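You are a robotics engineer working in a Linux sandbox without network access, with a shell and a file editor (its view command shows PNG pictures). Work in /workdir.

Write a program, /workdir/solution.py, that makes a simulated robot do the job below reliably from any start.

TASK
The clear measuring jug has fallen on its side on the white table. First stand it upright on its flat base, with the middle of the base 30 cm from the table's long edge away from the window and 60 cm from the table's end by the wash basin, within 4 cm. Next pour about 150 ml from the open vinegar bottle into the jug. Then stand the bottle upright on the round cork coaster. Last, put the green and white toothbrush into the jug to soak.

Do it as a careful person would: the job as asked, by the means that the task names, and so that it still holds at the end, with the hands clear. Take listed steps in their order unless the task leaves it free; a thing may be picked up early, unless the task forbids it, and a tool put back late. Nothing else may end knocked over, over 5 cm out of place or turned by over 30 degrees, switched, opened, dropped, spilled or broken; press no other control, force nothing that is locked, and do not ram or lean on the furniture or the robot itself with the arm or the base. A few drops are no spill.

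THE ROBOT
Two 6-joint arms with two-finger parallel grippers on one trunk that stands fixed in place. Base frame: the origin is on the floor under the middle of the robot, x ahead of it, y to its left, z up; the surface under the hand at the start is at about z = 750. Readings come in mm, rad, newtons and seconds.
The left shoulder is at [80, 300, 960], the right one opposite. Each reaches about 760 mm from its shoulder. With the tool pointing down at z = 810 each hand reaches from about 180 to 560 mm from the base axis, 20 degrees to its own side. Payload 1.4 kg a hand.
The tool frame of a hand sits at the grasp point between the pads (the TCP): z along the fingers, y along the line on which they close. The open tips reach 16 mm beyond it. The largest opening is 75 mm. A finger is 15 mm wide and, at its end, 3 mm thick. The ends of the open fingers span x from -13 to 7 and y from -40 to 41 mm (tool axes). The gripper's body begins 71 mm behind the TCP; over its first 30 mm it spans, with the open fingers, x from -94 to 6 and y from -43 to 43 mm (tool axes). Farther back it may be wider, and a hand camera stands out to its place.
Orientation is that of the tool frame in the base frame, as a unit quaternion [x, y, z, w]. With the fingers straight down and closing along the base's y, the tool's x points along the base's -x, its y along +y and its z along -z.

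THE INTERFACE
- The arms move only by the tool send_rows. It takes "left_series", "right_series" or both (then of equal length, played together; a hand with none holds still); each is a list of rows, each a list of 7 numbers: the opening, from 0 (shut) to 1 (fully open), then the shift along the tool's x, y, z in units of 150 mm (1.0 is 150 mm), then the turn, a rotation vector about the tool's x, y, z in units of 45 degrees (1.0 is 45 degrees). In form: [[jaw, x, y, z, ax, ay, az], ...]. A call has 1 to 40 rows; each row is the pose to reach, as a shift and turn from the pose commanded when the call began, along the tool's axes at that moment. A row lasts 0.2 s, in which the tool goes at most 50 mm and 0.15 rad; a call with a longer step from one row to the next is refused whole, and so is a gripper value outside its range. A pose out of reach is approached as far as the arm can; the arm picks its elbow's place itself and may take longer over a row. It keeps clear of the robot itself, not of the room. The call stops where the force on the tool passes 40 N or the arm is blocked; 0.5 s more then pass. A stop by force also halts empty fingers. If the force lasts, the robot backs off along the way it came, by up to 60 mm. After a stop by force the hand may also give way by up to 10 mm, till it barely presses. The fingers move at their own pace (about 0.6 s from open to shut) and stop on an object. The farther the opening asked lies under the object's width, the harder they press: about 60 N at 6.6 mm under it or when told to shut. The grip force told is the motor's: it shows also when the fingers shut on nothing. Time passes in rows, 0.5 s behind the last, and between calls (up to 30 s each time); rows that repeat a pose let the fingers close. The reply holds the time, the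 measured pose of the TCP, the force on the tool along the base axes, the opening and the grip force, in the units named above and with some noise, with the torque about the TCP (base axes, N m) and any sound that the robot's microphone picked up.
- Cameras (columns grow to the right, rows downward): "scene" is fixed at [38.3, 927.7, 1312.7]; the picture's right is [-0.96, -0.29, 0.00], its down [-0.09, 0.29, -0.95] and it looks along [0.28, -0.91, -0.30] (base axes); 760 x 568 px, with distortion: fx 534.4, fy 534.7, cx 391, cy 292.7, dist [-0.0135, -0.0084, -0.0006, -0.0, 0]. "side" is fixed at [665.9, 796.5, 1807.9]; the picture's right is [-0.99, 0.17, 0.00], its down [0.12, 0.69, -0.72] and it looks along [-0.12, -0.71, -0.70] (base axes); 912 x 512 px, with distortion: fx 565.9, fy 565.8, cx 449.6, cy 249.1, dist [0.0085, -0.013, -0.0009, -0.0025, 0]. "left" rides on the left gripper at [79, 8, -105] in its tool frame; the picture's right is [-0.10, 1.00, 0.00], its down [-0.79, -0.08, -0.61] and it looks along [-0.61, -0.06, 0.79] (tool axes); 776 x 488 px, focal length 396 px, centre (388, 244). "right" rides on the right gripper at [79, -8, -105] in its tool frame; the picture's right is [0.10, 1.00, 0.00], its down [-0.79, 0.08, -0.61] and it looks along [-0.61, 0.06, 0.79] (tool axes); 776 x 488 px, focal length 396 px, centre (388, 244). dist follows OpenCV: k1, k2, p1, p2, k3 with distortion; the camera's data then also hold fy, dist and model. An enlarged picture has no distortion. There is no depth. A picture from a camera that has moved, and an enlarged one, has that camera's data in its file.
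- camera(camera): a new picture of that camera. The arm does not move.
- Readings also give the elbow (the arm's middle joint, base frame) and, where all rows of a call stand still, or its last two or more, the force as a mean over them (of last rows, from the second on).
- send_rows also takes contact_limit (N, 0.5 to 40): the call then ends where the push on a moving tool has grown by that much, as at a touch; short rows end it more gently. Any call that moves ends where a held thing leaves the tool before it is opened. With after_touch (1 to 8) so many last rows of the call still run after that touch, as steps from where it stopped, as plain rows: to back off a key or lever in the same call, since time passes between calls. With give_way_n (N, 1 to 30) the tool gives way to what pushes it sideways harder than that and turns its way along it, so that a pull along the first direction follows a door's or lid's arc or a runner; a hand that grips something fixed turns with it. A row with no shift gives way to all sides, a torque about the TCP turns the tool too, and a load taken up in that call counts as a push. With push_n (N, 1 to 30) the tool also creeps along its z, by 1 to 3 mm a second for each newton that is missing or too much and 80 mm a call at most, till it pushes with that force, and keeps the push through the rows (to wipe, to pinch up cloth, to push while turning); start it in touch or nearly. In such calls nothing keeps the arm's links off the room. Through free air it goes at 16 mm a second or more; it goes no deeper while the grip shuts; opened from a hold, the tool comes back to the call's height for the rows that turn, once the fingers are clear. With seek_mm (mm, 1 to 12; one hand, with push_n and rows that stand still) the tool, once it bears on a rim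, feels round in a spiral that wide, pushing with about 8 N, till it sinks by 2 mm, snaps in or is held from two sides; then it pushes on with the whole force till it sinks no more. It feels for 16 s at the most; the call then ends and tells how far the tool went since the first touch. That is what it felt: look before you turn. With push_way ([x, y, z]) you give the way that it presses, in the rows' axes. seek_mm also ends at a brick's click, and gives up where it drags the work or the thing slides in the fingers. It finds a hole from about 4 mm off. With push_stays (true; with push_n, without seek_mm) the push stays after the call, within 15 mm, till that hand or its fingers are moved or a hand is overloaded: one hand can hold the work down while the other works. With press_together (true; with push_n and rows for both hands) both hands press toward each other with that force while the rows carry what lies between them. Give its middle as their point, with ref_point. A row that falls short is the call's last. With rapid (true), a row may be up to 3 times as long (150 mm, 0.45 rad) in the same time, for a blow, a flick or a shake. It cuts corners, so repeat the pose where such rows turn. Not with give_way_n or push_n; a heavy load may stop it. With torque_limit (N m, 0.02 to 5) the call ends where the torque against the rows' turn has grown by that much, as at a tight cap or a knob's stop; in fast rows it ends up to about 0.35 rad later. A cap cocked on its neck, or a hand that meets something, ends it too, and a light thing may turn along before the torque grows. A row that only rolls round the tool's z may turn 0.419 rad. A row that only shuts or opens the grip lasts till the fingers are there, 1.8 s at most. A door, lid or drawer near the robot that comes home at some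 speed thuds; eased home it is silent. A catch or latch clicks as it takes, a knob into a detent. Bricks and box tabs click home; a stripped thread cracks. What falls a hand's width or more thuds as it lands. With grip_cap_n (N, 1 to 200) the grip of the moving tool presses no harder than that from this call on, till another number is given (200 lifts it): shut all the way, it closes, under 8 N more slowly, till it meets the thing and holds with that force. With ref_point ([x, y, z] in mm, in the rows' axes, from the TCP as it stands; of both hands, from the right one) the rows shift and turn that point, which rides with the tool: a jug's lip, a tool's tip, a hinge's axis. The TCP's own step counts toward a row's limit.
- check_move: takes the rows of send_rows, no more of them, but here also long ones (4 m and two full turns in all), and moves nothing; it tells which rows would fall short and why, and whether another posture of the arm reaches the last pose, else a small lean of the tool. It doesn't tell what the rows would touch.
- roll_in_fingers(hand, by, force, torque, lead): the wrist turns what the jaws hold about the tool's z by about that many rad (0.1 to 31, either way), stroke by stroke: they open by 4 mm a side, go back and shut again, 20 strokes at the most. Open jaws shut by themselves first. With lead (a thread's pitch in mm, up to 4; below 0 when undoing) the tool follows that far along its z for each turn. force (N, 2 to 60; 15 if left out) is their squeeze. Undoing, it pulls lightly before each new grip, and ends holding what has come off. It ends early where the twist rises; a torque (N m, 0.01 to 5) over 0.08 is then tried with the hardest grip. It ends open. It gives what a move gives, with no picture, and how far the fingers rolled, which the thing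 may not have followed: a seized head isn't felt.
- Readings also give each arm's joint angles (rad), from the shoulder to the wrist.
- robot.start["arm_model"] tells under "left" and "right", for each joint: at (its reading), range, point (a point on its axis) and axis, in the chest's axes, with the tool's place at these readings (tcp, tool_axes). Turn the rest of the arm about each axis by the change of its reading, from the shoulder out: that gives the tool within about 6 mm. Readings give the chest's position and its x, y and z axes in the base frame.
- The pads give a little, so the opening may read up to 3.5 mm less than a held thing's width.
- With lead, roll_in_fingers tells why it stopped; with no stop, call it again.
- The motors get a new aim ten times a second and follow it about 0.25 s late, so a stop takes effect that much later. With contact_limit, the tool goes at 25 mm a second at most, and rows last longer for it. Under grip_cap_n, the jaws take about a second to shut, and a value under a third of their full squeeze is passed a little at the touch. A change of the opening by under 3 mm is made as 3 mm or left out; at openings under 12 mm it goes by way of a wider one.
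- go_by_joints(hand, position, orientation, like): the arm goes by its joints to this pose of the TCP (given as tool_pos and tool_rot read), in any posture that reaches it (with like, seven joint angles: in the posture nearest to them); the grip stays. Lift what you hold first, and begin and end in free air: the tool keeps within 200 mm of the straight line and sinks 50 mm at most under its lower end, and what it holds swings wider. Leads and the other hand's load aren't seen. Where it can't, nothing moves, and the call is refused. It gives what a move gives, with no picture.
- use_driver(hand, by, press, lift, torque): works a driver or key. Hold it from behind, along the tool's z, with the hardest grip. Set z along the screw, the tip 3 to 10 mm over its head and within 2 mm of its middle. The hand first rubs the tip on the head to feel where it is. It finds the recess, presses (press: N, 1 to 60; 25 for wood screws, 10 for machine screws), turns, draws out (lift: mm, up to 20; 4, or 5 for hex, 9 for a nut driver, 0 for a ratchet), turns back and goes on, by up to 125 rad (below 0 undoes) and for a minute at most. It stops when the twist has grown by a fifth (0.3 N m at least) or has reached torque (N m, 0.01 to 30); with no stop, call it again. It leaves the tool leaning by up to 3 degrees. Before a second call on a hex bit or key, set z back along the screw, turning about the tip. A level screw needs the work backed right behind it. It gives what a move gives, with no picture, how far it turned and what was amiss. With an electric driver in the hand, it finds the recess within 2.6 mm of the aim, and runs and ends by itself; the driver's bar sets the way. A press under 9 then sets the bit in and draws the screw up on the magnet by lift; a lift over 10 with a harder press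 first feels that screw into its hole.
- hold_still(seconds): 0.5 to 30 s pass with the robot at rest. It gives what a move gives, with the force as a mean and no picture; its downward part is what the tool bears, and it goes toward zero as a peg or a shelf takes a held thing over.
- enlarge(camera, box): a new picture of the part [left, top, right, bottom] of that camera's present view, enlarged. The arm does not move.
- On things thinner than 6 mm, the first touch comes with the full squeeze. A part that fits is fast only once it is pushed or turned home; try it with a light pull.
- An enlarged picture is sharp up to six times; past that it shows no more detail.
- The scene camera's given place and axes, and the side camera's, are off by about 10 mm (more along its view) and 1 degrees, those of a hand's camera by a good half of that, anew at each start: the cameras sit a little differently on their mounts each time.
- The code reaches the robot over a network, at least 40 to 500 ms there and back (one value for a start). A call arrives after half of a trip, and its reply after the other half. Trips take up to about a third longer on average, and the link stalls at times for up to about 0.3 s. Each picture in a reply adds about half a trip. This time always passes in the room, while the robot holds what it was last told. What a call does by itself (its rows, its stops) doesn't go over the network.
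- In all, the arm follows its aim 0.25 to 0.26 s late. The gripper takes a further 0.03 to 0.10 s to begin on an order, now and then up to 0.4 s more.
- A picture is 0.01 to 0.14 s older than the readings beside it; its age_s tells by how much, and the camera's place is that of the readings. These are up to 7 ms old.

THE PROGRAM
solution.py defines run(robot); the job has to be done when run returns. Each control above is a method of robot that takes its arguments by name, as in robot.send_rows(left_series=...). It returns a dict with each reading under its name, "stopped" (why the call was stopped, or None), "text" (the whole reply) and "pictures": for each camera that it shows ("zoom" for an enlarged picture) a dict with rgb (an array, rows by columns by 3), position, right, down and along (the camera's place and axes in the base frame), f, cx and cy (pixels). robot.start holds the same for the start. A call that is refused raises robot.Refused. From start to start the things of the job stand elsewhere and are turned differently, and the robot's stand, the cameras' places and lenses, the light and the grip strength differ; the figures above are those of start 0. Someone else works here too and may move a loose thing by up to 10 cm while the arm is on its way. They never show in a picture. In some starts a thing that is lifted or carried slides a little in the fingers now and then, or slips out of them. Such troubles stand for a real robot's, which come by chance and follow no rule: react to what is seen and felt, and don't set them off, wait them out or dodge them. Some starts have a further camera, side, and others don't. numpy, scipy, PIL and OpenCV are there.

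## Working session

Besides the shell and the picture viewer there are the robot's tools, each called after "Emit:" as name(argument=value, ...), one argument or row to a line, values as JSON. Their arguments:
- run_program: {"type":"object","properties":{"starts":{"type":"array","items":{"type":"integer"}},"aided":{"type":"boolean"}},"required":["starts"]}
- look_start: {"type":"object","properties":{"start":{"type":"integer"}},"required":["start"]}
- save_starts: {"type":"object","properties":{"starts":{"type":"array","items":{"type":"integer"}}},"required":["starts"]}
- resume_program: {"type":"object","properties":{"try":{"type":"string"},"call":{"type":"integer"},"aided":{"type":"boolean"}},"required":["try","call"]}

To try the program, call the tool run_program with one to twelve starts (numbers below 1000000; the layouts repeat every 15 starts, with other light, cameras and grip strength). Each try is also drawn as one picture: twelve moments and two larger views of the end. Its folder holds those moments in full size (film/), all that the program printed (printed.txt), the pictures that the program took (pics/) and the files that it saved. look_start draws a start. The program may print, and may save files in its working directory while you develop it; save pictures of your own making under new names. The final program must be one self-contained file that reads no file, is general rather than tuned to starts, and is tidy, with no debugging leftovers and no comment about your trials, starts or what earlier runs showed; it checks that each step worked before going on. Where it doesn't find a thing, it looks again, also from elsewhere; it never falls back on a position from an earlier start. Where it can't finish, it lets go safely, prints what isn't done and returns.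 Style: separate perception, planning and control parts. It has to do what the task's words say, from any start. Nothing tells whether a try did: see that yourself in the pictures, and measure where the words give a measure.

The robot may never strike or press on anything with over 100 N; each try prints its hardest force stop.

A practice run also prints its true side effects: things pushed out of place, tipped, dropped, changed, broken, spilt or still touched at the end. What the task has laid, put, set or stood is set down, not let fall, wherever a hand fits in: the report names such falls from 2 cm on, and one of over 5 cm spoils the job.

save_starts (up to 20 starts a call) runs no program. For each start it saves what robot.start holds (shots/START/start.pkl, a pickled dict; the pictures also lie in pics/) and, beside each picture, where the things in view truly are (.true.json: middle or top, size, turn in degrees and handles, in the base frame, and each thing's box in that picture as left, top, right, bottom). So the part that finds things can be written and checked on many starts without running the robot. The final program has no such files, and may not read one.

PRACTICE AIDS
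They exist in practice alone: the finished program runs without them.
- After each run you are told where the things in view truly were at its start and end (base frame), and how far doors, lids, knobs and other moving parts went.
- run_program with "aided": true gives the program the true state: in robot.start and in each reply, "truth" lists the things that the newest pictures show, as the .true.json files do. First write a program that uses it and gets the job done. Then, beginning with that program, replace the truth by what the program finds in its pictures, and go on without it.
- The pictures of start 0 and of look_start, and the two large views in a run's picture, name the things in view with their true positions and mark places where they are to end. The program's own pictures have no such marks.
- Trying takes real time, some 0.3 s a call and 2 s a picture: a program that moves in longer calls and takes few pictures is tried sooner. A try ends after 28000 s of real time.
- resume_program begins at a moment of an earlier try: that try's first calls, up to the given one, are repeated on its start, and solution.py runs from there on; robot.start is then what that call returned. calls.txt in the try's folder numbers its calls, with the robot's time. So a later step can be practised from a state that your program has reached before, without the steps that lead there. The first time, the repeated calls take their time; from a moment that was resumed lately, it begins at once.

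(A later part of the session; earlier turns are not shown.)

```bash
cd /workdir && ls && wc -l src/*.py && cat src/a_geometry.py src/d_control.py
```

```text
__pycache__
build.sh
dev
pics
runs
shots
solution.py
src
start0
view
   227 src/a_geometry.py
   337 src/b_perception.py
   310 src/b_things.py
    40 src/b_vinegar.py
   281 src/c_planning.py
   247 src/c_plans.py
   222 src/d_control.py
   498 src/e_job.py
     6 src/f_run.py
  2168 total
"""Stand the measuring jug up, pour vinegar into it, put the bottle on the coaster, soak the toothbrush.

Lengths are in mm, angles in rad, poses are 4 x 4 matrices in the base frame.
The parts are: geometry and shapes, perception, planning, control, and the job itself.
"""
import collections
import contextlib
import itertools

import cv2
import numpy as np
from scipy.optimize import least_squares
from scipy.spatial import cKDTree
from scipy.spatial.transform import Rotation

# ======================================================================================
# Geometry and shapes
# ======================================================================================

TABLE_Z = 750.0
UP = np.array([0.0, 0.0, 1.0])
SIDES = ("left", "right")
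JOINTS = [0, 1, 3, 4, 5, 6]          # the third of the seven readings is a fixed joint
MAX_OPENING = 75.0
FROM_LONG_EDGE, FROM_END, AMOUNT_ML = 300.0, 600.0, 150.0


def unit(v):
    v = np.asarray(v, float)
    return v / (np.linalg.norm(v, axis=-1, keepdims=True) + 1e-12)


def turn(vector):
    """Rotation matrices of rotation vectors."""
    vector = np.asarray(vector, float)
    return Rotation.from_rotvec(vector.reshape(-1, 3)).as_matrix().reshape(vector.shape + (3,))


def turn_of(matrix):
    """Rotation vectors of rotation matrices or poses."""
    return Rotation.from_matrix(matrix[..., :3, :3].reshape(-1, 3, 3)).as_rotvec().reshape(matrix.shape[:-2] + (3,))


def about(axis, angle):
    """Rotation matrices about the x (0), y (1) or z (2) axis."""
    angle = np.asarray(angle, float)
    i, j = (axis + 1) % 3, (axis + 2) % 3
    R = np.zeros(angle.shape + (3, 3))
    R[..., axis, axis] = 1
    R[..., i, i] = R[..., j, j] = np.cos(angle)
    R[..., j, i] = np.sin(angle)
    R[..., i, j] = -np.sin(angle)
    return R


def pose(R=np.eye(3), p=(0, 0, 0)):
    R, p = np.asarray(R, float), np.asarray(p, float)
    T = np.zeros(np.broadcast_shapes(R.shape[:-2], p.shape[:-1]) + (4, 4))
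    T[..., :3, :3], T[..., :3, 3], T[..., 3, 3] = R, p, 1
    return T


def shift(p):
    return pose(p=p)


def inverse(T):
    R = np.swapaxes(T[..., :3, :3], -1, -2)
    return pose(R, -(R @ T[..., :3, 3:])[..., 0])


def apply(T, points):
    """Points (..., n, 3) moved by poses (..., 4, 4)."""
    return np.asarray(points, float) @ np.swapaxes(T[..., :3, :3], -1, -2) + T[..., None, :3, 3]


def tool_axes(z, y):
    """The tool's orientation with the fingers along z, closing along y."""
    z, y = np.broadcast_arrays(unit(z), unit(y))
    return np.stack([np.cross(y, z), y, z], -1)


def heading(angle):
    angle = np.asarray(angle, float)
    return np.stack([np.cos(angle), np.sin(angle), np.zeros_like(angle)], -1)


def between(A, B, count):
    """Poses on the straight way from A to B, both included."""
    s = np.linspace(0, 1, count)[:, None]
    R = A[:3, :3] @ turn(s * turn_of(inverse(A) @ B))
    return pose(R, A[:3, 3] + s * (B[:3, 3] - A[:3, 3]))


def tilt_of(T):
    return np.arccos(np.clip(T[..., 2, 2], -1, 1))


def is_upright(T):
    return tilt_of(T) < 0.3


def distance(A, B):
    return np.linalg.norm(A[..., :3, 3] - B[..., :3, 3], axis=-1)


def circle(radius, z, count=24):
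    return heading(np.linspace(0, 2 * np.pi, count, endpoint=False)) * radius + [0, 0, z]


def lathe(heights, radii, step):
    """Points about one step apart on a surface of revolution."""
    levels = np.linspace(heights[0], heights[-1], int((heights[-1] - heights[0]) / step) + 2)
    rings = [(np.interp(z, heights, radii), z) for z in levels]
    return np.vstack([circle(r, z, max(4, int(2 * np.pi * r / step) + 1)) for r, z in rings])


class Jug:
    """Frame: origin in the middle of the base, z toward the mouth, x toward the handle."""
    HEIGHT, BASE_RADIUS, RIM_RADIUS, WALL, FLOOR, SPOUT = 145.0, 50.0, 60.0, 1.8, 3.0, 12.0
    TAPER = (RIM_RADIUS - BASE_RADIUS) / HEIGHT
    HANDLE = np.array([[58, 0, 129], [78, 0, 130], [91, 0, 126], [96, 0, 112], [93, 0, 70], [90, 0, 28.0]])
    HANDLE_HALF = np.array([4.5, 9.0, 4.5])

    @classmethod
    def radius(cls, z):
        return cls.BASE_RADIUS + cls.TAPER * z

    @classmethod
    def points(cls, step=8.0):
        body = lathe([0, cls.HEIGHT], [cls.BASE_RADIUS, cls.RIM_RADIUS], step)
        bar = np.vstack([np.linspace(a, b, int(np.linalg.norm(b - a) / step) + 2)
                         for a, b in zip(cls.HANDLE[:-1], cls.HANDLE[1:])])
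        side = [0, cls.HANDLE_HALF[1], 0]
        return np.vstack([body, bar + side, bar - side, [[-cls.RIM_RADIUS - cls.SPOUT, 0, cls.HEIGHT]]])


class Bottle:
    """Frame: origin in the middle of the base, z toward the mouth."""
    HEIGHTS, RADII = [0, 130, 143, 180, 200, 233], [33, 33, 31, 18, 15, 15]
    HEIGHT, RADIUS, RING_Z, RING_RADIUS, LIP_RADIUS, LABEL = 233.0, 32.7, 214.0, 16.0, 13.0, (16.0, 123.0)

    @classmethod
    def points(cls, step=8.0):
        return lathe(cls.HEIGHTS, cls.RADII, step)


class Brush:
    """Frame: origin in the middle of its length on the line of its handle, x toward the head."""
    HALF, GREEN, AXIS_Z = 95.0, (-67.0, -3.0), 5.0
    STATIONS, RADII = [-95, -70, -5, 15, 55, 68, 95], [5, 7, 6, 4, 3.5, 6, 6]

    @classmethod
    def points(cls, step=8.0):
        return lathe([-cls.HALF, cls.HALF], [5, 5], step)[:, [2, 0, 1]]


class Sprayer:
    """Frame: origin in the middle of the base, the nozzle toward -x."""
    HEIGHT = 275.0
    GREEN = np.array([[-51, 0, 260], [-49, 0, 248], [-42, 0, 225], [-38, 0, 208], [2, 0, 212], [2, 0, 202.0]])

    @classmethod
    def points(cls, step=8.0):
        body = lathe([0, 125, 190], [47, 47, 24], step) * [1, 0.7, 1]
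        head = np.array(list(itertools.product(np.arange(-60, 54, step), (-14, 14), np.arange(196, 276, step))))
        return np.vstack([body, head])


class Coaster:
    """Frame: origin in the middle of its underside."""
    RADIUS, HEIGHT = 50.0, 6.0

    @classmethod
    def points(cls, step=8.0):
        return lathe([cls.HEIGHT - 1, cls.HEIGHT], [cls.RADIUS, cls.RADIUS], step)


class Kinematics:
    """One arm: a yaw, three pitch joints, a wrist yaw and a roll."""

    def __init__(self, model, chest):
        q = np.array(model["at"])[JOINTS]
        point, axis = np.array(model["point"])[JOINTS] + chest, np.array(model["axis"])[JOINTS]
        self.low, self.high = np.array(model["range"])[JOINTS].T
        self.sign = np.sign(axis[0, 2])
        self.base = np.array([point[0, 0], point[0, 1], point[1, 2]])
        forearm = point[3] - point[2]
        wrist = point[4] + axis[4] * ((point[5] - point[4]) @ axis[4])
        self.bend = np.arctan2(np.hypot(*forearm[:2]), forearm[2]) - q[1] - q[2]
        self.links = [np.linalg.norm(v) for v in (point[1] - self.base, point[2] - point[1], forearm, wrist - point[3])]
        self.tip = np.array(model["tool_axes"]) @ (np.array(model["tcp"]) + chest - wrist)

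    def chain(self, q):
        """The shoulder, elbow, forearm's end and wrist (..., 4, 3), the wrist link's axes, and the tool's pose."""
        q = np.asarray(q, float)
        yaw, pitch = self.sign * q[..., 0], q[..., 1] + q[..., 2] + q[..., 3]
        slope = np.stack([np.full_like(yaw, np.pi / 2), q[..., 1], q[..., 1] + q[..., 2] + self.bend, pitch], -1)
        steps = np.sin(slope)[..., None] * heading(yaw)[..., None, :] + np.cos(slope)[..., None] * UP
        points = self.base + np.cumsum(steps * np.array(self.links)[:, None], axis=-2)
        link = about(2, yaw) @ about(1, pitch)
        R = link @ about(0, self.sign * (q[..., 4] - np.pi / 2)) @ about(2, self.sign * q[..., 5])
        return points, link, pose(R, points[..., 3, :] + R @ self.tip)

    def forward(self, q):
        return self.chain(q)[2]

    def inverse(self, T):
        """Joint angles for tool poses, and how far they stay from any limit (below 0: out of reach)."""
        shoulder, upper, fore, last = self.links
        wrist = T[..., :3, 3] - T[..., :3, :3] @ self.tip - self.base
        yaw = np.arctan2(wrist[..., 1], wrist[..., 0])
        R = about(2, -yaw) @ T[..., :3, :3]
        pitch = np.mod(np.arctan2(R[..., 0, 2], R[..., 2, 2]) + np.pi / 2, 2 * np.pi) - np.pi / 2
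        out = np.hypot(wrist[..., 0], wrist[..., 1]) - shoulder - last * np.sin(pitch)
        high = wrist[..., 2] - last * np.cos(pitch)
        elbow = np.arccos(np.clip((out ** 2 + high ** 2 - upper ** 2 - fore ** 2) / (2 * upper * fore), -1, 1))
        lift = np.arctan2(out, high) - np.arctan2(fore * np.sin(elbow), upper + fore * np.cos(elbow))
        q = np.stack([self.sign * yaw, lift, elbow - self.bend, pitch - lift - elbow + self.bend,
                      np.pi / 2 - self.sign * np.arcsin(np.clip(R[..., 1, 2], -1, 1)),
                      self.sign * np.arctan2(R[..., 1, 0], R[..., 1, 1])], -1)
        return q, self.slack(q)

    def slack(self, q):
        return np.minimum(np.minimum(q - self.low, self.high - q).min(-1), q[..., 2] + self.bend - 0.3)


# ======================================================================================
# Control
# ======================================================================================

class Trouble(Exception):
    """A step did not go as planned."""


class Lost(Trouble):
    """A thing is not where it was taken to be."""


def tool_reading(reply, side):
    return pose(Rotation.from_quat(reply[side + "_tool_rot"]).as_matrix(), reply[side + "_tool_pos"])


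class Arm:
    """Moves one arm along true tool poses. The calibration turns them into what the motors must read."""
    STIFFNESS = np.array([80, 80, 80, 10, 10, 10.0])                  # N m per rad
    DRAG = np.array([0.0025, 0.001, 0.001, 0.001, 0.004, 0.004])      # rad lost to friction without any torque

    def __init__(self, robot, side, calibration):
        self.robot, self.side, self.calibration = robot, side, calibration
        self.kinematics = calibration.kinematics[side]
        self.grip, self.load = 1.0, 0.0       # the opening asked for, and the kg that the hand bears
        self.holds, self.held = None, None    # the name of the thing in the hand, and its pose in the tool frame
        self.trim = np.zeros(6)               # what the joints need beyond the lead that is reckoned for them
        self.read(robot.start)
        self.aim = self.reading
        self.command = self.kinematics.forward(self.reading)

    def read(self, reply):
        """The joint angles are taken from the tool's pose, which is told more finely, where the two agree."""
        self.reply, self.opening = reply, reply[self.side + "_width"]
        told = np.array(reply[self.side + "_joint angles"])[JOINTS]
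        fine = self.kinematics.inverse(tool_reading(reply, self.side))[0]
        self.reading = fine if np.abs(fine - told).max() < 0.004 else told

    @property
    def pose(self):
        return self.calibration.tool(self.side, self.reading, self.load)

    @property
    def q(self):
        return self.kinematics.inverse(self.pose)[0]

    def lead(self, q, load):
        """By how much the command must lead the soft joints to bear a load, and to overcome their friction."""
        own, total = gravity_torques(self.kinematics, q, 0.0), gravity_torques(self.kinematics, q, load)
        return (own - total) / self.STIFFNESS, self.DRAG + 0.07 * np.abs(total) / self.STIFFNESS

    def commanded(self, q):
        return self.kinematics.forward(np.clip(q, self.kinematics.low + 0.005, self.kinematics.high - 0.005))

    def send(self, commands, **options):
        """Send commanded poses as rows. Returns why the arm stopped, or None."""
        steps = inverse(self.command) @ commands
        rows = np.c_[np.full(len(steps), self.grip), steps[:, :3, 3] / 150, turn_of(steps) / (np.pi / 4)]
        self.read(self.robot.send_rows(**{self.side + "_series": rows.tolist()}, **options))
        self.command = commands[-1]
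        stopped = self.reply["stopped"] or next((str(v) for k, v in self.reply.items() if "out of reach" in k), None)
        if stopped:
            self.regain_command()
        return stopped

    def regain_command(self):
        """A stop replaces the commanded pose by one that is not told: give the arm a known one where it stands."""
        if self.opening < 1.5:
            self.load = 0.0
        self.aim, self.trim = self.reading, np.zeros(6)
        self.command = self.commanded(self.reading + 0.85 * self.lead(self.reading, self.load)[0])
        try:
            self.read(self.robot.go_by_joints(hand=self.side, position=self.command[:3, 3].tolist(),
                                              orientation=Rotation.from_matrix(self.command[:3, :3]).as_quat().tolist(),
                                              like=self.reply[self.side + "_joint angles"]))
        except self.robot.Refused:
            pass

    def drive(self, q, sag, friction, **options):
        """One call through joint readings, each led against the load and against friction."""
        way, ways = np.zeros(6), []
        for step in np.diff(np.vstack([self.reading, q]), axis=0):
            way = np.clip(way + np.clip(step / 0.002, -0.7, 0.7), -1, 1)
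            ways.append(way)
        led = q + self.trim + sag + np.array(ways) * friction
        if np.abs(sag[-1]).max() > 0.04:
            # the robot takes an arm that rests far from its command as blocked: let friction bear some of the load
            eased = led[-1] - (way + 0.5 * np.sign(sag[-1])) * friction[-1] * [0, 1, 1, 1, 0, 0]
            led = np.vstack([led, led[-1], led[-1], eased])
        commands = self.commanded(led)
        first = between(self.command, commands[0], int(row_count(self.command, commands[0])) + 2)[1:-1]
        self.aim = q[-1]
        return self.send(np.concatenate([first, commands]), **options)

    def follow(self, poses, speed=1.0, loads=None, **options):
        """Go through true tool poses, starting and ending gently. Returns why the arm stopped, or None."""
        loads = np.full(len(poses), self.load) if loads is None else loads
        q = self.calibration.readings(self.side, poses, loads)
        q += np.linspace(1, 0, len(q))[:, None] * (self.reading - q[0])
        sag, friction = self.lead(q, loads)
        T = self.kinematics.forward(q + sag)
        done = np.r_[0, np.cumsum(np.maximum(row_count(T[:-1], T[1:]), np.abs(np.diff(q, axis=0)).max(1) / 0.14) + 1e-6)]
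        calls = int(done[-1] / speed / 30) + 1
        rows = np.arange(int(done[-1] / speed / calls) + 4) + 0.5
        at = np.cumsum(np.tile(np.minimum(3, np.minimum(rows, rows[::-1])), calls))
        table = np.stack([np.interp(at / at[-1] * done[-1], done, c) for c in np.c_[q, sag, friction, loads].T], -1)
        for part in np.split(table, calls):
            self.load = part[-1, 18]
            stopped = self.drive(*np.split(part[:, :18], 3, axis=1), **options)
            if stopped:
                return stopped
        return None

    def run(self, poses, speed=1.0, loads=None):
        stopped = self.follow(poses, speed, loads)
        if stopped:
            raise Trouble(f"the {self.side} arm was stopped: {stopped}")

    def travel(self, path, speed=1.0):
        self.trim = np.zeros(6)
        self.run(self.kinematics.forward(path), speed)

    def slide(self, goal, speed=0.5):
        """A straight move to a true tool pose."""
        self.run(between(self.pose, goal, 12), speed)

    def learn(self):
        """Take in by how much the last move fell short in free air: as weight, as far as that explains it."""
        self.trim = np.clip(self.trim + self.aim - self.reading, -0.06, 0.06)
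        self.aim = self.reading
        if self.load > 0.2:
            per_kg, friction = self.lead(self.reading, 1.0)
            more = (per_kg / friction ** 2) @ self.trim / ((per_kg / friction ** 2) @ per_kg)
            self.load, self.trim = self.load + more, self.trim - more * per_kg

    def move_to(self, goal, speed=0.5, within=2.5):
        """A straight move, repeated until the soft joints have brought the tool to this true pose."""
        log = []  # DEBUG
        for _ in range(4):
            self.slide(goal, speed)
            self.learn()
            miss = max(distance(self.pose, goal), 100 * np.linalg.norm(turn_of(inverse(goal) @ self.pose)))
            log.append(round(miss, 1))  # DEBUG
            if miss < within:
                break
        print("  move", *log, "load %.2f" % self.load)  # DEBUG

    def bear(self, load):
        """Take up a load, or leave it to the table, without moving."""
        self.trim = np.zeros(6)
        self.run(np.repeat(self.pose[None], 8, 0), 0.2, np.linspace(self.load, load, 8))

    def rest(self):
        """Take the strain off the joints' friction, so that the arm does not creep."""
        self.aim = self.reading
        self.send(self.commanded(self.reading + self.lead(self.reading, self.load)[0])[None])

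    def set_grip(self, opening, rows=4, **options):
        self.grip = float(np.clip(opening / MAX_OPENING, 0, 1))
        self.send(np.repeat(self.command[None], rows, 0), **options)

    def wait(self, seconds):
        self.read(self.robot.hold_still(seconds=seconds))


def row_count(A, B):
    """How many rows the steps between poses take, with some room to spare."""
    return np.maximum(distance(A, B) / 40, np.linalg.norm(turn_of(inverse(A) @ B), axis=-1) / 0.12)


class Eyes:
    """Takes pictures with the hands' cameras and ties each into the calibration."""

    def __init__(self, robot, arms, calibration, scene):
        self.robot, self.arms, self.calibration, self.scene = robot, arms, calibration, scene

    def look(self, arm, tie=True):
        arm.wait(0.5)
        view = View(self.robot.camera(camera=arm.side)["pictures"][arm.side], arm.side, arm.reading, arm.opening, arm.load)
        self.calibration.add(view)
        self.mask(view)
        if tie and self.calibration.connect(len(self.calibration.views) - 1, reach=24):
            self.calibration.solve(rounds=4)
        return view

    def enlarge(self, view, points):
        """A new, sharper picture of the points, while the arm still stands where it took the view."""
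        pixels, size = view.project(points), np.array(view.rgb.shape[1::-1], float)
        box = size * np.clip((np.ptp(pixels, axis=0) / size).max() * 1.25, 1 / 6, 1)
        corner = np.clip((pixels.min(0) + pixels.max(0) - box) / 2, 0, size - box)
        reply = self.robot.enlarge(camera=view.side, box=np.r_[corner, corner + box].round().tolist())
        part = View(reply["pictures"]["zoom"], view.side, view.q, view.opening, view.load, whole=view)
        self.mask(part)
        return part

    def mask(self, view):
        """Mark what the arms hide, and where known things hide the table."""
        to_camera = inverse(view.pose)
        for piece in hand_outlines(view.opening):
            view.hide(apply(inverse(self.calibration.mount(view.side)), piece), 0.015 if self.calibration.fingertips else 0.06)
        for arm in self.arms.values():
            hand = hand_spheres(arm.side, arm.opening)
            centres, radii = arm_spheres(arm.kinematics, hand, arm.q)
            for k in range(len(hand) + 3 if arm.side == view.side else 0, len(radii)):
                view.hide(apply(to_camera, skin(centres[k:k + 1], radii[k:k + 1])), 0.005)
            if arm.holds:
                self.scene[arm.holds] = arm.pose @ arm.held
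        for cloud in self.scene.clouds():
            view.hide(apply(to_camera, cloud), 0.02, view.bare)


def make_calibration(start):
    chest = np.array(start["chest position"])
    kinematics = {side: Kinematics(start["arm_model"][side], chest) for side in SIDES}
    mounts = {}
    for side in SIDES:
        picture = start["pictures"][side]
        axes = Rotation.from_matrix(np.stack([picture[k] for k in ("right", "down", "along")], -1)).as_matrix()
        mounts[side] = inverse(tool_reading(start, side)) @ pose(axes, picture["position"])
    return Calibration(kinematics, mounts)
```

```bash
cd /workdir && cat src/e_job.py | head -520
```

```text
# ======================================================================================
# Skills: looking, taking and setting down, each checked by the cameras
# ======================================================================================

FINDERS = {"jug": find_jug, "bottle": find_bottle, "coaster": find_coaster, "sprayer": find_sprayer, "brush": find_brush}
OUTLINES = {"jug": jug_outline, "bottle": bottle_outline, "brush": brush_outline, "coaster": coaster_outline}
MIDDLES = {"jug": (0, 0, 72), "bottle": (0, 0, 110), "brush": (-30, 0, 0), "coaster": (0, 0, 0)}
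SEARCH_PLACES = [(x, y, TABLE_Z) for y in (-120, 160, -380, 420) for x in (320, 520)]


class Skills:
    def __init__(self, robot):
        self.calibration, self.scene = make_calibration(robot.start), Scene()
        self.arms = {side: Arm(robot, side, self.calibration) for side in SIDES}
        self.eyes = Eyes(robot, self.arms, self.calibration, self.scene)
        self.fresh = []                           # views taken since a hand last came near a thing
        self.origins = {}                         # where each thing was taken from
        self.doubts = collections.Counter()       # how often a close look has missed each thing

    # ---- moving about ----

    def other(self, arm):
        return self.arms[SIDES[1 - SIDES.index(arm.side)]]

    def holder(self, name):
        return next((arm for arm in self.arms.values() if arm.holds == name), None)

    def space(self, arm, without=(), opening=None, extra=(), alone=False):
        """The arm's free space. With an opening: for its bare hand. Alone: as if the other arm were parked."""
        other = self.other(arm)
        if other.holds:
            self.scene[other.holds] = other.pose @ other.held
        clouds = self.scene.clouds(without=(arm.holds, "coaster", *without)) + list(extra)
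        clouds += [self.scene.ceiling(name, self.scene.sought[name]) for name in self.scene.lost_tall() if not opening]
        load = apply(arm.held, Scene.SHAPES[arm.holds].points(14.0)) if arm.holds and not opening else None
        return Space(arm, other, PARKED if alone else other.q, clouds, self.scene.limits(),
                     opening or max(arm.opening, arm.grip * MAX_OPENING), load)

    def go(self, arm, postures, speed=1.0):
        """Take the arm to the first of the postures that it has a way to. Returns its index, or None."""
        space = self.space(arm)
        level = arm.holds in ("bottle", "jug") and tilt_of(arm.pose @ arm.held) < 0.5
        for margin in (28.0, 16.0):
            for k, q in enumerate(postures):
                path = space.route(arm.q, q, arm.held[:3, 2] if level else None, margin, tries=300)
                if path is not None:
                    arm.travel(path, speed * (1 if margin > 20 else 0.6))
                    return k
        return None

    def reach(self, arm, tools, speed=1.0):
        """Go to the first of the tool poses that there is a way to, with the other arm out of the way."""
        self.park(self.other(arm))
        k = self.go(arm, arm.kinematics.inverse(np.array(tools))[0], speed) if len(tools) else None
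        if k is None:
            raise Trouble(f"the {arm.side} arm finds no free way")
        return k

    def park(self, arm):
        if not arm.holds and np.abs(arm.q - PARKED).max() > 0.15:
            arm.grip = 1.0
            self.go(arm, [PARKED, PARKED + [0, -0.2, -0.2, 0, 0, 0]])

    def rise(self, arm, height, speed=0.5):
        way = way_up(self.space(arm, opening=None if arm.holds else max(arm.opening, 1.0)), arm.pose, height)
        if len(way) > 1:
            arm.run(way, speed)

    def withdraw(self, arm, back=60.0):
        """Leave the things as the hand came: an empty one backs off, and then it goes up over them."""
        hand = hand_spheres(arm.side, arm.opening)
        lowest = (apply(arm.pose, hand[:, :3])[:, 2] - hand[:, 3]).min() - TABLE_Z
        if arm.holds:
            lowest = min(lowest, apply(arm.pose @ arm.held, Scene.SHAPES[arm.holds].points(20))[:, 2].min() - TABLE_Z)
        elif lowest < Bottle.HEIGHT:
            space, way = self.space(arm, opening=max(arm.opening, 1.0)), backed(arm.pose, np.linspace(0, back, 7))
            q, slack = arm.kinematics.inverse(way)
            gaps = space.clearance(q, low=100)
            way = way[np.cumprod((slack >= min(0.02, slack[0])) & (gaps > min(10, gaps[0]) - 6)) > 0]
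            if len(way) > 1:
                arm.run(way, 0.3)
        tallest = max([Scene.SHAPES[name].HEIGHT for name in self.scene.lost_tall()], default=100)
        if lowest < tallest + 15:
            self.rise(arm, tallest + 25 - lowest)

    # ---- looking ----

    def view_from(self, arm, points, eye, roam=50.0, extra=()):
        """Look at the points from about the eye. Returns the view, or None if the arm cannot get there."""
        arm.grip = 1.0
        postures = viewing_postures(self.space(arm, extra=extra), self.calibration.mount(arm.side), arm.q, points, eye, roam)
        if self.go(arm, postures[:12:4]) is None:
            return None
        arm.rest()
        return self.eyes.look(arm)

    def side_view(self, arm, points, tools, away=290.0, high=130.0):
        """A view by the other hand, from where it is out of the way of this arm's coming tool poses."""
        helper, middle = self.other(arm), points.mean(0)
        swept = skin(*arm_spheres(arm.kinematics, hand_spheres(arm.side, MAX_OPENING), arm.kinematics.inverse(tools)[0]))
        toward = unit((helper.kinematics.base - middle) * [1, 1, 0])
        return self.view_from(helper, points, middle + away * toward + high * UP, extra=[swept])

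    def views_of(self, place):
        """New views of a place on the table from several sides, one after the other, by the free arms."""
        place = np.r_[place[:2], TABLE_Z + 40]
        points = place + np.vstack([circle(90, -40, 8), circle(50, 110, 4)])
        arms = sorted((a for a in self.arms.values() if not a.holds), key=lambda a: np.linalg.norm(a.kinematics.base - place))
        for arm in arms:
            self.park(self.other(arm))
            toward = unit((arm.kinematics.base - place) * [1, 1, 0])
            for angle, away in ((0.8, 190), (-0.8, 190), (0, 60)):
                eye = place + about(2, angle) @ toward * away + 340 * UP
                view = self.view_from(arm, points, eye, extra=[self.scene.ceiling("bottle", place) - 20 * UP])
                if view is not None:
                    self.fresh = self.fresh[-7:] + [view]
                    yield view

    def find(self, name, views, near=None):
        """Look for a thing in these views, and note it in the scene if it is there."""
        scene, area = self.scene, self.scene.area(near)
        views = views if near is None else viewing(views, np.r_[near[:2], TABLE_Z + 40], 80)
        if len(views) > 1:
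            if name == "brush" and scene["jug"] is not None and is_upright(scene["jug"]):
                scene[name] = find_dipped_brush(views, scene["jug"])
            if name in scene.sought:
                scene[name] = FINDERS[name](views, area)
        if name not in scene.sought: print("  found", name, np.round(scene[name][:3, 3]), len(views), name in OUTLINES and round(confidence(views, OUTLINES[name], scene[name]), 2))  # DEBUG
        return name not in scene.sought

    def locate(self, name):
        """Find a thing: first round the place where it was, then anywhere."""
        near = self.scene.sought[name]
        if near is not None and (self.find(name, self.fresh, near) or
                                 any(self.find(name, self.fresh, near) for _ in self.views_of(near))):
            return
        self.scene.lose(name)
        for place in np.array(SEARCH_PLACES):
            if any(self.find(name, self.fresh, place) for _ in itertools.islice(self.views_of(place), 2)):
                return
        raise Trouble(f"the {name} is nowhere to be seen")

    def recheck(self, name, views):
        """Fit the pose of a thing on the table to close views; Lost if it is not about where it was."""
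        T, outline = self.scene[name], OUTLINES[name]
        spread = [0, 0, 0, 4, 4, 2] if name == "bottle" else [0, 0, 0.04, 4, 4, 0]
        found = fit_outline(views, outline, T, spread, MIDDLES[name], (3, 2, 1.4, 1, 0.7, 0, 0), trust=0.012)
        support, seen = agreement(views, outline, found)
        print("  recheck", name, np.round(found[:3, 3] - T[:3, 3], 1), round(support, 2), round(seen, 2))  # DEBUG
        if seen < 0.2:
            return
        if support < 0.27 * 0.8 ** self.doubts[name] or distance(found, T) > 20:
            self.doubts[name] += 1
            self.scene.lose(name)
            raise Lost(f"the {name} is no longer where it was")
        self.scene[name] = slide_to_grip(views, found) if name == "brush" else found

    def check_hold(self, arm, views):
        """Fit the held thing's pose in the hand, where it may have slid; Lost if the hand does not hold it."""
        name, outline, tool = arm.holds, OUTLINES[arm.holds], arm.pose
        least, most = HANDLING[name].held
        if least <= arm.opening <= most:
            for slack in (1, 4):
                found = fit_outline(views, outline, tool @ arm.held, slack * np.array([0.03, 0.06, 0.03, 4, 2, 4]),
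                                    inverse(arm.held)[:3, 3], axes=tool[:3, :3], trust=0.02)
                support, seen = agreement(views, outline, found)
                change = inverse(tool) @ found @ inverse(arm.held); print("  hold", name, np.round(change[:3, 3], 1), np.round(np.degrees(turn_of(change)), 1), round(support, 2), round(seen, 2), arm.opening)  # DEBUG
                if support > 0.3:
                    arm.held = inverse(tool) @ found if seen > 0.36 else arm.held
                    return
            if arm.opening > 2:
                return
        self.open_hand(arm, tool @ arm.held)
        self.scene.lose(name)
        raise Lost(f"the {name} is not in the hand")

    # ---- taking and setting down ----

    def choose(self, name, plan):
        """The arm with the best options for taking a thing, and those options."""
        loose = (name,) if self.scene.brush_in_jug() else (name, "brush")
        plans = [(arm, plan(self.space(arm, loose, HANDLING[name].opening, alone=True), self.scene)) for arm in self.arms.values()]
        print("  plans", name, [round(o[0][0], 2) if o else None for _, o in plans])  # DEBUG
        return max(plans, key=lambda choice: choice[1][0][0] if choice[1] else -1)

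    def take(self, name, arm, options):
        """Grasp a thing by the first option that the arm has a way to, and lift it."""
        if not options:
            raise Trouble(f"no hand can take the {name} as it lies")
        handling, thing = HANDLING[name], self.scene[name]
        arm.grip, self.fresh, self.origins[name] = handling.opening / MAX_OPENING, [], thing[:3, 3]
        grasp = options[self.reach(arm, [backed(thing @ grasp, handling.standoffs[:1])[0] for _, grasp in options])][1]
        for standoff in handling.standoffs:
            arm.move_to(backed(thing @ grasp, [standoff])[0], within=3.0)
            view = self.eyes.look(arm)
            self.recheck(name, [view])
            thing = view.as_felt(self.scene[name])
        arm.move_to(thing @ grasp, speed=0.2, within=2.0)
        arm.set_grip(0, rows=6)
        arm.holds, arm.held = name, inverse(grasp)
        if handling.held[0] <= arm.opening <= handling.held[1]:
            arm.bear(handling.mass + (self.scene.vinegar / 1000 if name == "jug" else 0))
            self.rise(arm, handling.lift, 0.3)
            arm.learn()
        self.check_hold(arm, [self.eyes.look(arm, tie=False)])
        return arm

    def open_hand(self, arm, T):
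        """Let go of the held thing, which is then at T."""
        self.scene[arm.holds], opening = T, HANDLING[arm.holds].opening
        arm.holds, arm.held = None, None
        if arm.load:
            arm.bear(0.0)
        arm.set_grip(opening, rows=5)

    def watch_held(self, arm, goal, also=()):
        """Views of the held thing over its goal, by the other hand from the side and by its own camera."""
        tool = goal @ inverse(arm.held)
        points = np.vstack([apply(arm.pose @ arm.held, Scene.SHAPES[arm.holds].points(70)), *also])
        side = self.side_view(arm, points, np.concatenate([backed(tool, (0, 45, 90)), raised(tool, (60, 120))]))
        return [self.eyes.look(arm, tie=False)] + ([side] if side else [])

    def set_down(self, arm, goals, liking=1.0, onto=None):
        """Carry the held thing over the best goal that the arm has a way to, lower it there and let go."""
        name, handling = arm.holds, HANDLING[arm.holds]
        options = plan_set_down(self.space(arm, ("brush",), handling.opening, alone=True), name, goals, inverse(arm.held), liking)
        goal = options[self.reach(arm, [raised(goal @ inverse(arm.held), [50])[0] for _, goal in options], 0.6)][1]
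        arm.move_to(raised(goal @ inverse(arm.held), [35])[0], within=6.0)
        views = self.watch_held(arm, goal, [apply(self.scene[onto], circle(50, 0, 12))] if onto else [])
        self.check_hold(arm, views)
        if onto:
            self.recheck(onto, views)
            goal[:2, 3] = self.scene[onto][:2, 3]
        arm.move_to(raised(goal @ inverse(arm.held), [10])[0], speed=0.3, within=3.0)
        arm.slide(raised(goal @ inverse(arm.held), [-3])[0], speed=0.08)
        print("  down", np.round((arm.pose @ arm.held - goal)[:3, 3], 1), np.degrees(tilt_of(arm.pose @ arm.held)).round(1))  # DEBUG
        self.leave(arm, goal)

    def leave(self, arm, T):
        """Let go and draw the hand away; the thing then has to be seen again to count as there."""
        name, self.fresh = arm.holds, []
        self.open_hand(arm, T)
        arm.slide(backed(arm.pose, HANDLING[name].standoffs[1:])[0], speed=0.25)
        self.withdraw(arm, 30.0)
        self.scene.doubt(name)

    def put_aside(self, arm):
        self.set_down(arm, *resting_goals(self.scene, arm.holds, self.origins[arm.holds]))

    def lower(self, arm):
        """Take the held thing straight down until something bears it, and let go."""
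        lowest = apply(arm.pose @ arm.held, Scene.SHAPES[arm.holds].points(20))[:, 2].min()
        arm.follow(between(arm.pose, shift((TABLE_Z - lowest) * UP) @ arm.pose, 12), 0.15)
        self.leave(arm, arm.pose @ arm.held)


# ======================================================================================
# The job
# ======================================================================================

# postures for the first look round; together they show each part of the table from several sides
SURVEY = {"left": [(-0.67, -0.35, 1.79, 1.31, 1.46, 1.77), (-0.60, -0.18, 1.75, 1.39, 1.02, 1.90),
                   (-0.95, -0.36, 1.85, 1.40, 1.10, 1.64), (0.89, -0.11, 1.52, 1.34, 1.62, -0.55),
                   (1.08, -0.14, 1.57, 1.05, 1.98, -1.89), (0.73, -0.36, 1.80, 1.40, 2.32, -1.87),
                   (0.24, -0.19, 1.86, 1.18, 2.44, -1.29), (0.35, -0.11, 1.43, 1.38, 1.77, -0.59)],
          "right": [(0.03, -0.34, 1.73, 1.38, 1.37, 1.29), (-0.30, -0.31, 1.71, 1.40, 1.13, 1.79),
                    (0.46, -0.31, 1.97, 0.71, 0.81, 1.81), (0.41, -0.23, 1.70, 1.40, 2.34, -0.58),
                    (-0.08, -0.51, 1.98, 1.18, 2.03, -1.41), (0.81, 0.00, 1.29, 1.38, 1.90, -1.90),
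                    (0.89, -0.17, 1.52, 1.35, 2.19, -1.79)]}
EDGE_PLACES = [(250, 560), (480, 600), (230, 200), (230, -100)]


class Job(Skills):
    """The steps of the task. Whatever does not hold is done next, so a step that has come undone is done again."""

    def __init__(self, robot):
        super().__init__(robot)
        self.robot = robot
        self.poured = self.brush_turned = self.confirmed = False
        self.setbacks = 0                     # since a step was last done

    def leave_start(self):
        """Draw the shut hands back and up, clear of whatever stands near them."""
        for arm in self.arms.values():
            arm.set_grip(0, rows=3)
            arm.slide(shift([-40, 0, 12]) @ arm.pose, 0.5)
            arm.slide(shift([0, 0, 105]) @ arm.pose, 0.6)
            arm.grip = 1.0
            arm.travel(np.linspace(arm.q, PARKED, 20))

    def survey(self):
        """Look round with both hands, calibrate on these pictures, and find the table's corner and the things."""
        calibration, scene, views = self.calibration, self.scene, []
        if not calibration.views:
            self.leave_start()
        for side, arm in self.arms.items():
            own = [self.eyes.look(arm, tie=False) for q in SURVEY[side] if self.go(arm, [np.array(q)]) is not None]
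            self.park(arm)
            tips = find_fingertips(own) if len(own) > 3 else None
            if tips is not None:
                calibration.fingertips[side] = own[0], tips
            views += own
        calibration.register((60, 15))
        more = (view for place in EDGE_PLACES for view in itertools.islice(self.views_of(np.array(place)), 2))
        while (corner := find_table_corner(views)) is None:
            views.append(next(more, None))
            if views[-1] is None:
                raise Trouble("the table's edges are not to be made out")
        scene.corner = corner
        for name in FINDERS:
            self.find(name, views)
        if "sprayer" in scene.sought:
            with contextlib.suppress(Trouble):
                self.locate("sprayer")
            scene.sought.pop("sprayer", None)

    def stand_jug(self):
        arm = self.holder("jug") or self.take("jug", *self.choose("jug", plan_jug))
        self.scene.lose("brush")
        self.set_down(arm, *jug_goals(self.scene))

    def take_bottle(self):
        return self.holder("bottle") or self.take("bottle", *self.choose(
            "bottle", lambda space, scene: plan_bottle(space, scene, not self.poured)))

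    def pour(self):
        """Tip the bottle over the jug while the other hand's camera watches the jug and the level in it."""
        arm, scene = self.take_bottle(), self.scene
        helper, jug = self.other(arm), scene["jug"]
        options = plan_pour(self.space(arm, opening=2 * Bottle.RADIUS, alone=True), scene, inverse(arm.held))
        pour = options[self.reach(arm, [p.poses(jug, [0])[0] @ inverse(arm.held) for _, p in options], 0.6)][1]
        arm.learn()

        def tip(degrees, speed):
            now = np.degrees(tilt_of(arm.pose @ arm.held))
            arm.run(pour.poses(jug, np.linspace(now, degrees, 16)) @ inverse(arm.held), speed)
            arm.learn()

        foot = apply(jug, lathe([0, 30], [52, 54], 30))
        shown = np.vstack([foot, apply(jug, circle(60, Jug.HEIGHT, 5)), apply(pour.poses(jug, [40])[0], np.outer([120, 180, 230], UP))])
        view = self.side_view(arm, shown, pour.poses(jug, np.arange(0, 101, 10)) @ inverse(arm.held), 290.0, 100.0)
        if view is None or view.sees(foot).mean() < 0.7:
            raise Trouble("there is no place from which to watch the pour")
        self.recheck("jug", [view])
        if not scene.jug_in_place():
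            return
        try:
            jug = scene["jug"]
            tip(40, 0.4)
            view = self.eyes.look(helper, tie=False)
            self.recheck("jug", [view])
            self.check_hold(arm, [view])
            tip(Dose.FIRST, 0.3)
            self.dose(arm, tip, lambda: self.eyes.enlarge(view, apply(jug, lathe([0, 45], [55, 55], 20))))
        finally:
            if arm.holds:
                tip(0, 0.5)

    def dose(self, arm, tip, picture):
        """Pour in small steps; stop, let the level settle, and top up if it is short."""
        scene = self.scene
        gauge = Gauge(picture(), scene["jug"])

        def level():
            amount = gauge.read(picture())
            if amount is None:
                scene.lose("jug")
                raise Lost("the jug has gone from under the bottle")
            return amount

        scene.vinegar = scene.vinegar and (gauge.amount(gauge.before, 0.4) or scene.vinegar)
        dose = Dose(scene.vinegar)
        print("  gauge", round(gauge.support, 2), gauge.floor, gauge.before.max().round(2), apply(inverse(gauge.jug), [picture().position]).round())  # DEBUG
        level()
        while scene.vinegar < AMOUNT_ML - 12 and dose.tilt <= Dose.LAST:
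            dose.restart(scene.vinegar)
            while not dose.complete:
                began = arm.reply["time_s"]
                dose.advance()
                tip(dose.tilt, 0.2)
                reading = level()
                dose.note(reading, arm.reply["time_s"] - began)
                scene.vinegar = dose.amount
                print("%.1f:%.0f/%.0f/%.1fs" % (dose.tilt, reading, dose.pending, arm.reply["time_s"] - began), end=" ")  # DEBUG
            tip(dose.tilt - 12, 0.5)
            arm.wait(2.0)
            scene.vinegar = level() or dose.amount
            print("\n  settled", round(scene.vinegar), level(), "load %.2f" % arm.load)  # DEBUG
        self.poured = True

    def put_bottle(self):
        self.set_down(self.take_bottle(), coaster_goals(self.scene), onto="coaster")

    def turn_brush(self):
        """Lay the brush down anew, so that a hand can take it by its end."""
        self.brush_turned, opening = True, HANDLING["brush"].opening
        arm = self.take("brush", *self.choose("brush", plan_brush_move))
        goals, liking = resting_goals(self.scene, "brush", self.origins["brush"])
        handy = [rate_brush_grasps(self.space(a, ("brush",), opening, alone=True), self.scene, goals) for a in self.arms.values()]
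        self.set_down(arm, goals, np.minimum(liking, np.max(handy, axis=(0, 2))))

    def soak_brush(self):
        arm, scene = self.holder("brush"), self.scene
        if arm is None:
            arm, options = self.choose("brush", plan_brush)
            if not options or options[0][0] < 0.3 and not self.brush_turned:
                return self.turn_brush()
            self.take("brush", arm, options)
        options = plan_dip(self.space(arm, opening=HANDLING["brush"].opening, alone=True), scene, inverse(arm.held))
        over = shift((Jug.HEIGHT + 25) * UP)
        goal = options[self.reach(arm, [over @ goal @ inverse(arm.held) for _, goal in options], 0.7)][1]
        views, before = self.watch_held(arm, goal, [apply(scene["jug"], Jug.points(90))]), scene["jug"]
        self.check_hold(arm, views)
        self.recheck("jug", views)
        if scene.jug_in_place():
            goal = shift((scene["jug"] - before)[:3, 3]) @ goal
            arm.move_to(over @ goal @ inverse(arm.held), speed=0.3, within=3.0)
            arm.move_to(goal @ inverse(arm.held), speed=0.3, within=3.0)
            self.leave(arm, goal)
            scene.doubt("jug")

    def undone(self):
        """The steps that do not hold, in their order: the thing to take, how to do it, and what is amiss."""
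        scene = self.scene
        steps = [(scene.corner is not None and scene.jug_in_place(), "jug", self.stand_jug, "the jug is not in its place"),
                 (self.poured, None, self.pour, "the vinegar is not poured"),
                 (scene.bottle_on_coaster(), "bottle", self.put_bottle, "the bottle is not on the coaster"),
                 (scene.brush_in_jug(), "brush", self.soak_brush, "the toothbrush is not in the jug")]
        return [(name or "bottle", do, amiss) for holds, name, do, amiss in steps
                if not holds or name in scene.sought or name and self.holder(name)]

    def advance(self):
        """Do what is needed next. False once the whole job has been seen to hold."""
        scene = self.scene
        if scene.corner is None:
            self.survey()
        for name in ("jug", "bottle", "coaster", "brush"):
            if name in scene.sought and (name != "brush" or name in self.origins or self.undone()[0][0] == name):
                self.locate(name)
        if not self.undone():
            if self.confirmed:
                return False
            scene.doubt("jug", "bottle", "coaster", "brush")
            self.confirmed = True
            return True
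        name, do, _ = self.undone()[0]
        busy = [arm for arm in self.arms.values() if arm.holds and (arm.holds != name or self.setbacks > 1)]
        self.confirmed = False
        self.put_aside(busy[0]) if busy else do()
        self.setbacks = 0
        return True

    def recover(self, trouble):
        """Feel and see what the hands still hold, and take them away from the things."""
        for arm in self.arms.values():
            if arm.holds:
                with contextlib.suppress(Lost):
                    self.check_hold(arm, [self.eyes.look(arm, tie=False)])
            self.withdraw(arm)
        self.fresh = []
        if not isinstance(trouble, Lost):
            self.setbacks += 1
            self.scene.doubt(*(name for name in OUTLINES if not self.holder(name)))

    def work(self):
        troubles, last = collections.Counter(), None
        for _ in range(40):
            try:
                if last:
                    self.recover(last)
                last = None
                if not self.advance():
                    return
            except (Trouble, self.robot.Refused) as trouble:
                print("Trouble:", trouble)
                last = trouble
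                troubles[str(trouble)] += 1
                if troubles[str(trouble)] > 4 or sum(troubles.values()) > 14:
                    return

    def finish(self):
        """Leave nothing in the hands, take them clear of the table, and tell what is not done."""
        for arm in self.arms.values():
            for step in (self.put_aside, self.put_aside, self.lower):
                with contextlib.suppress(Trouble, self.robot.Refused):
                    if arm.holds:
                        step(arm)
        for arm in self.arms.values():
            with contextlib.suppress(Trouble, self.robot.Refused):
                self.withdraw(arm)
                self.park(arm)
        for _, _, amiss in self.undone():
            print("Not done:", amiss)
        if self.poured and abs(self.scene.vinegar - AMOUNT_ML) > 25:
            print("Not done: the amount of vinegar is off")
        print(f"The jug holds about {self.scene.vinegar:.0f} ml.")
```

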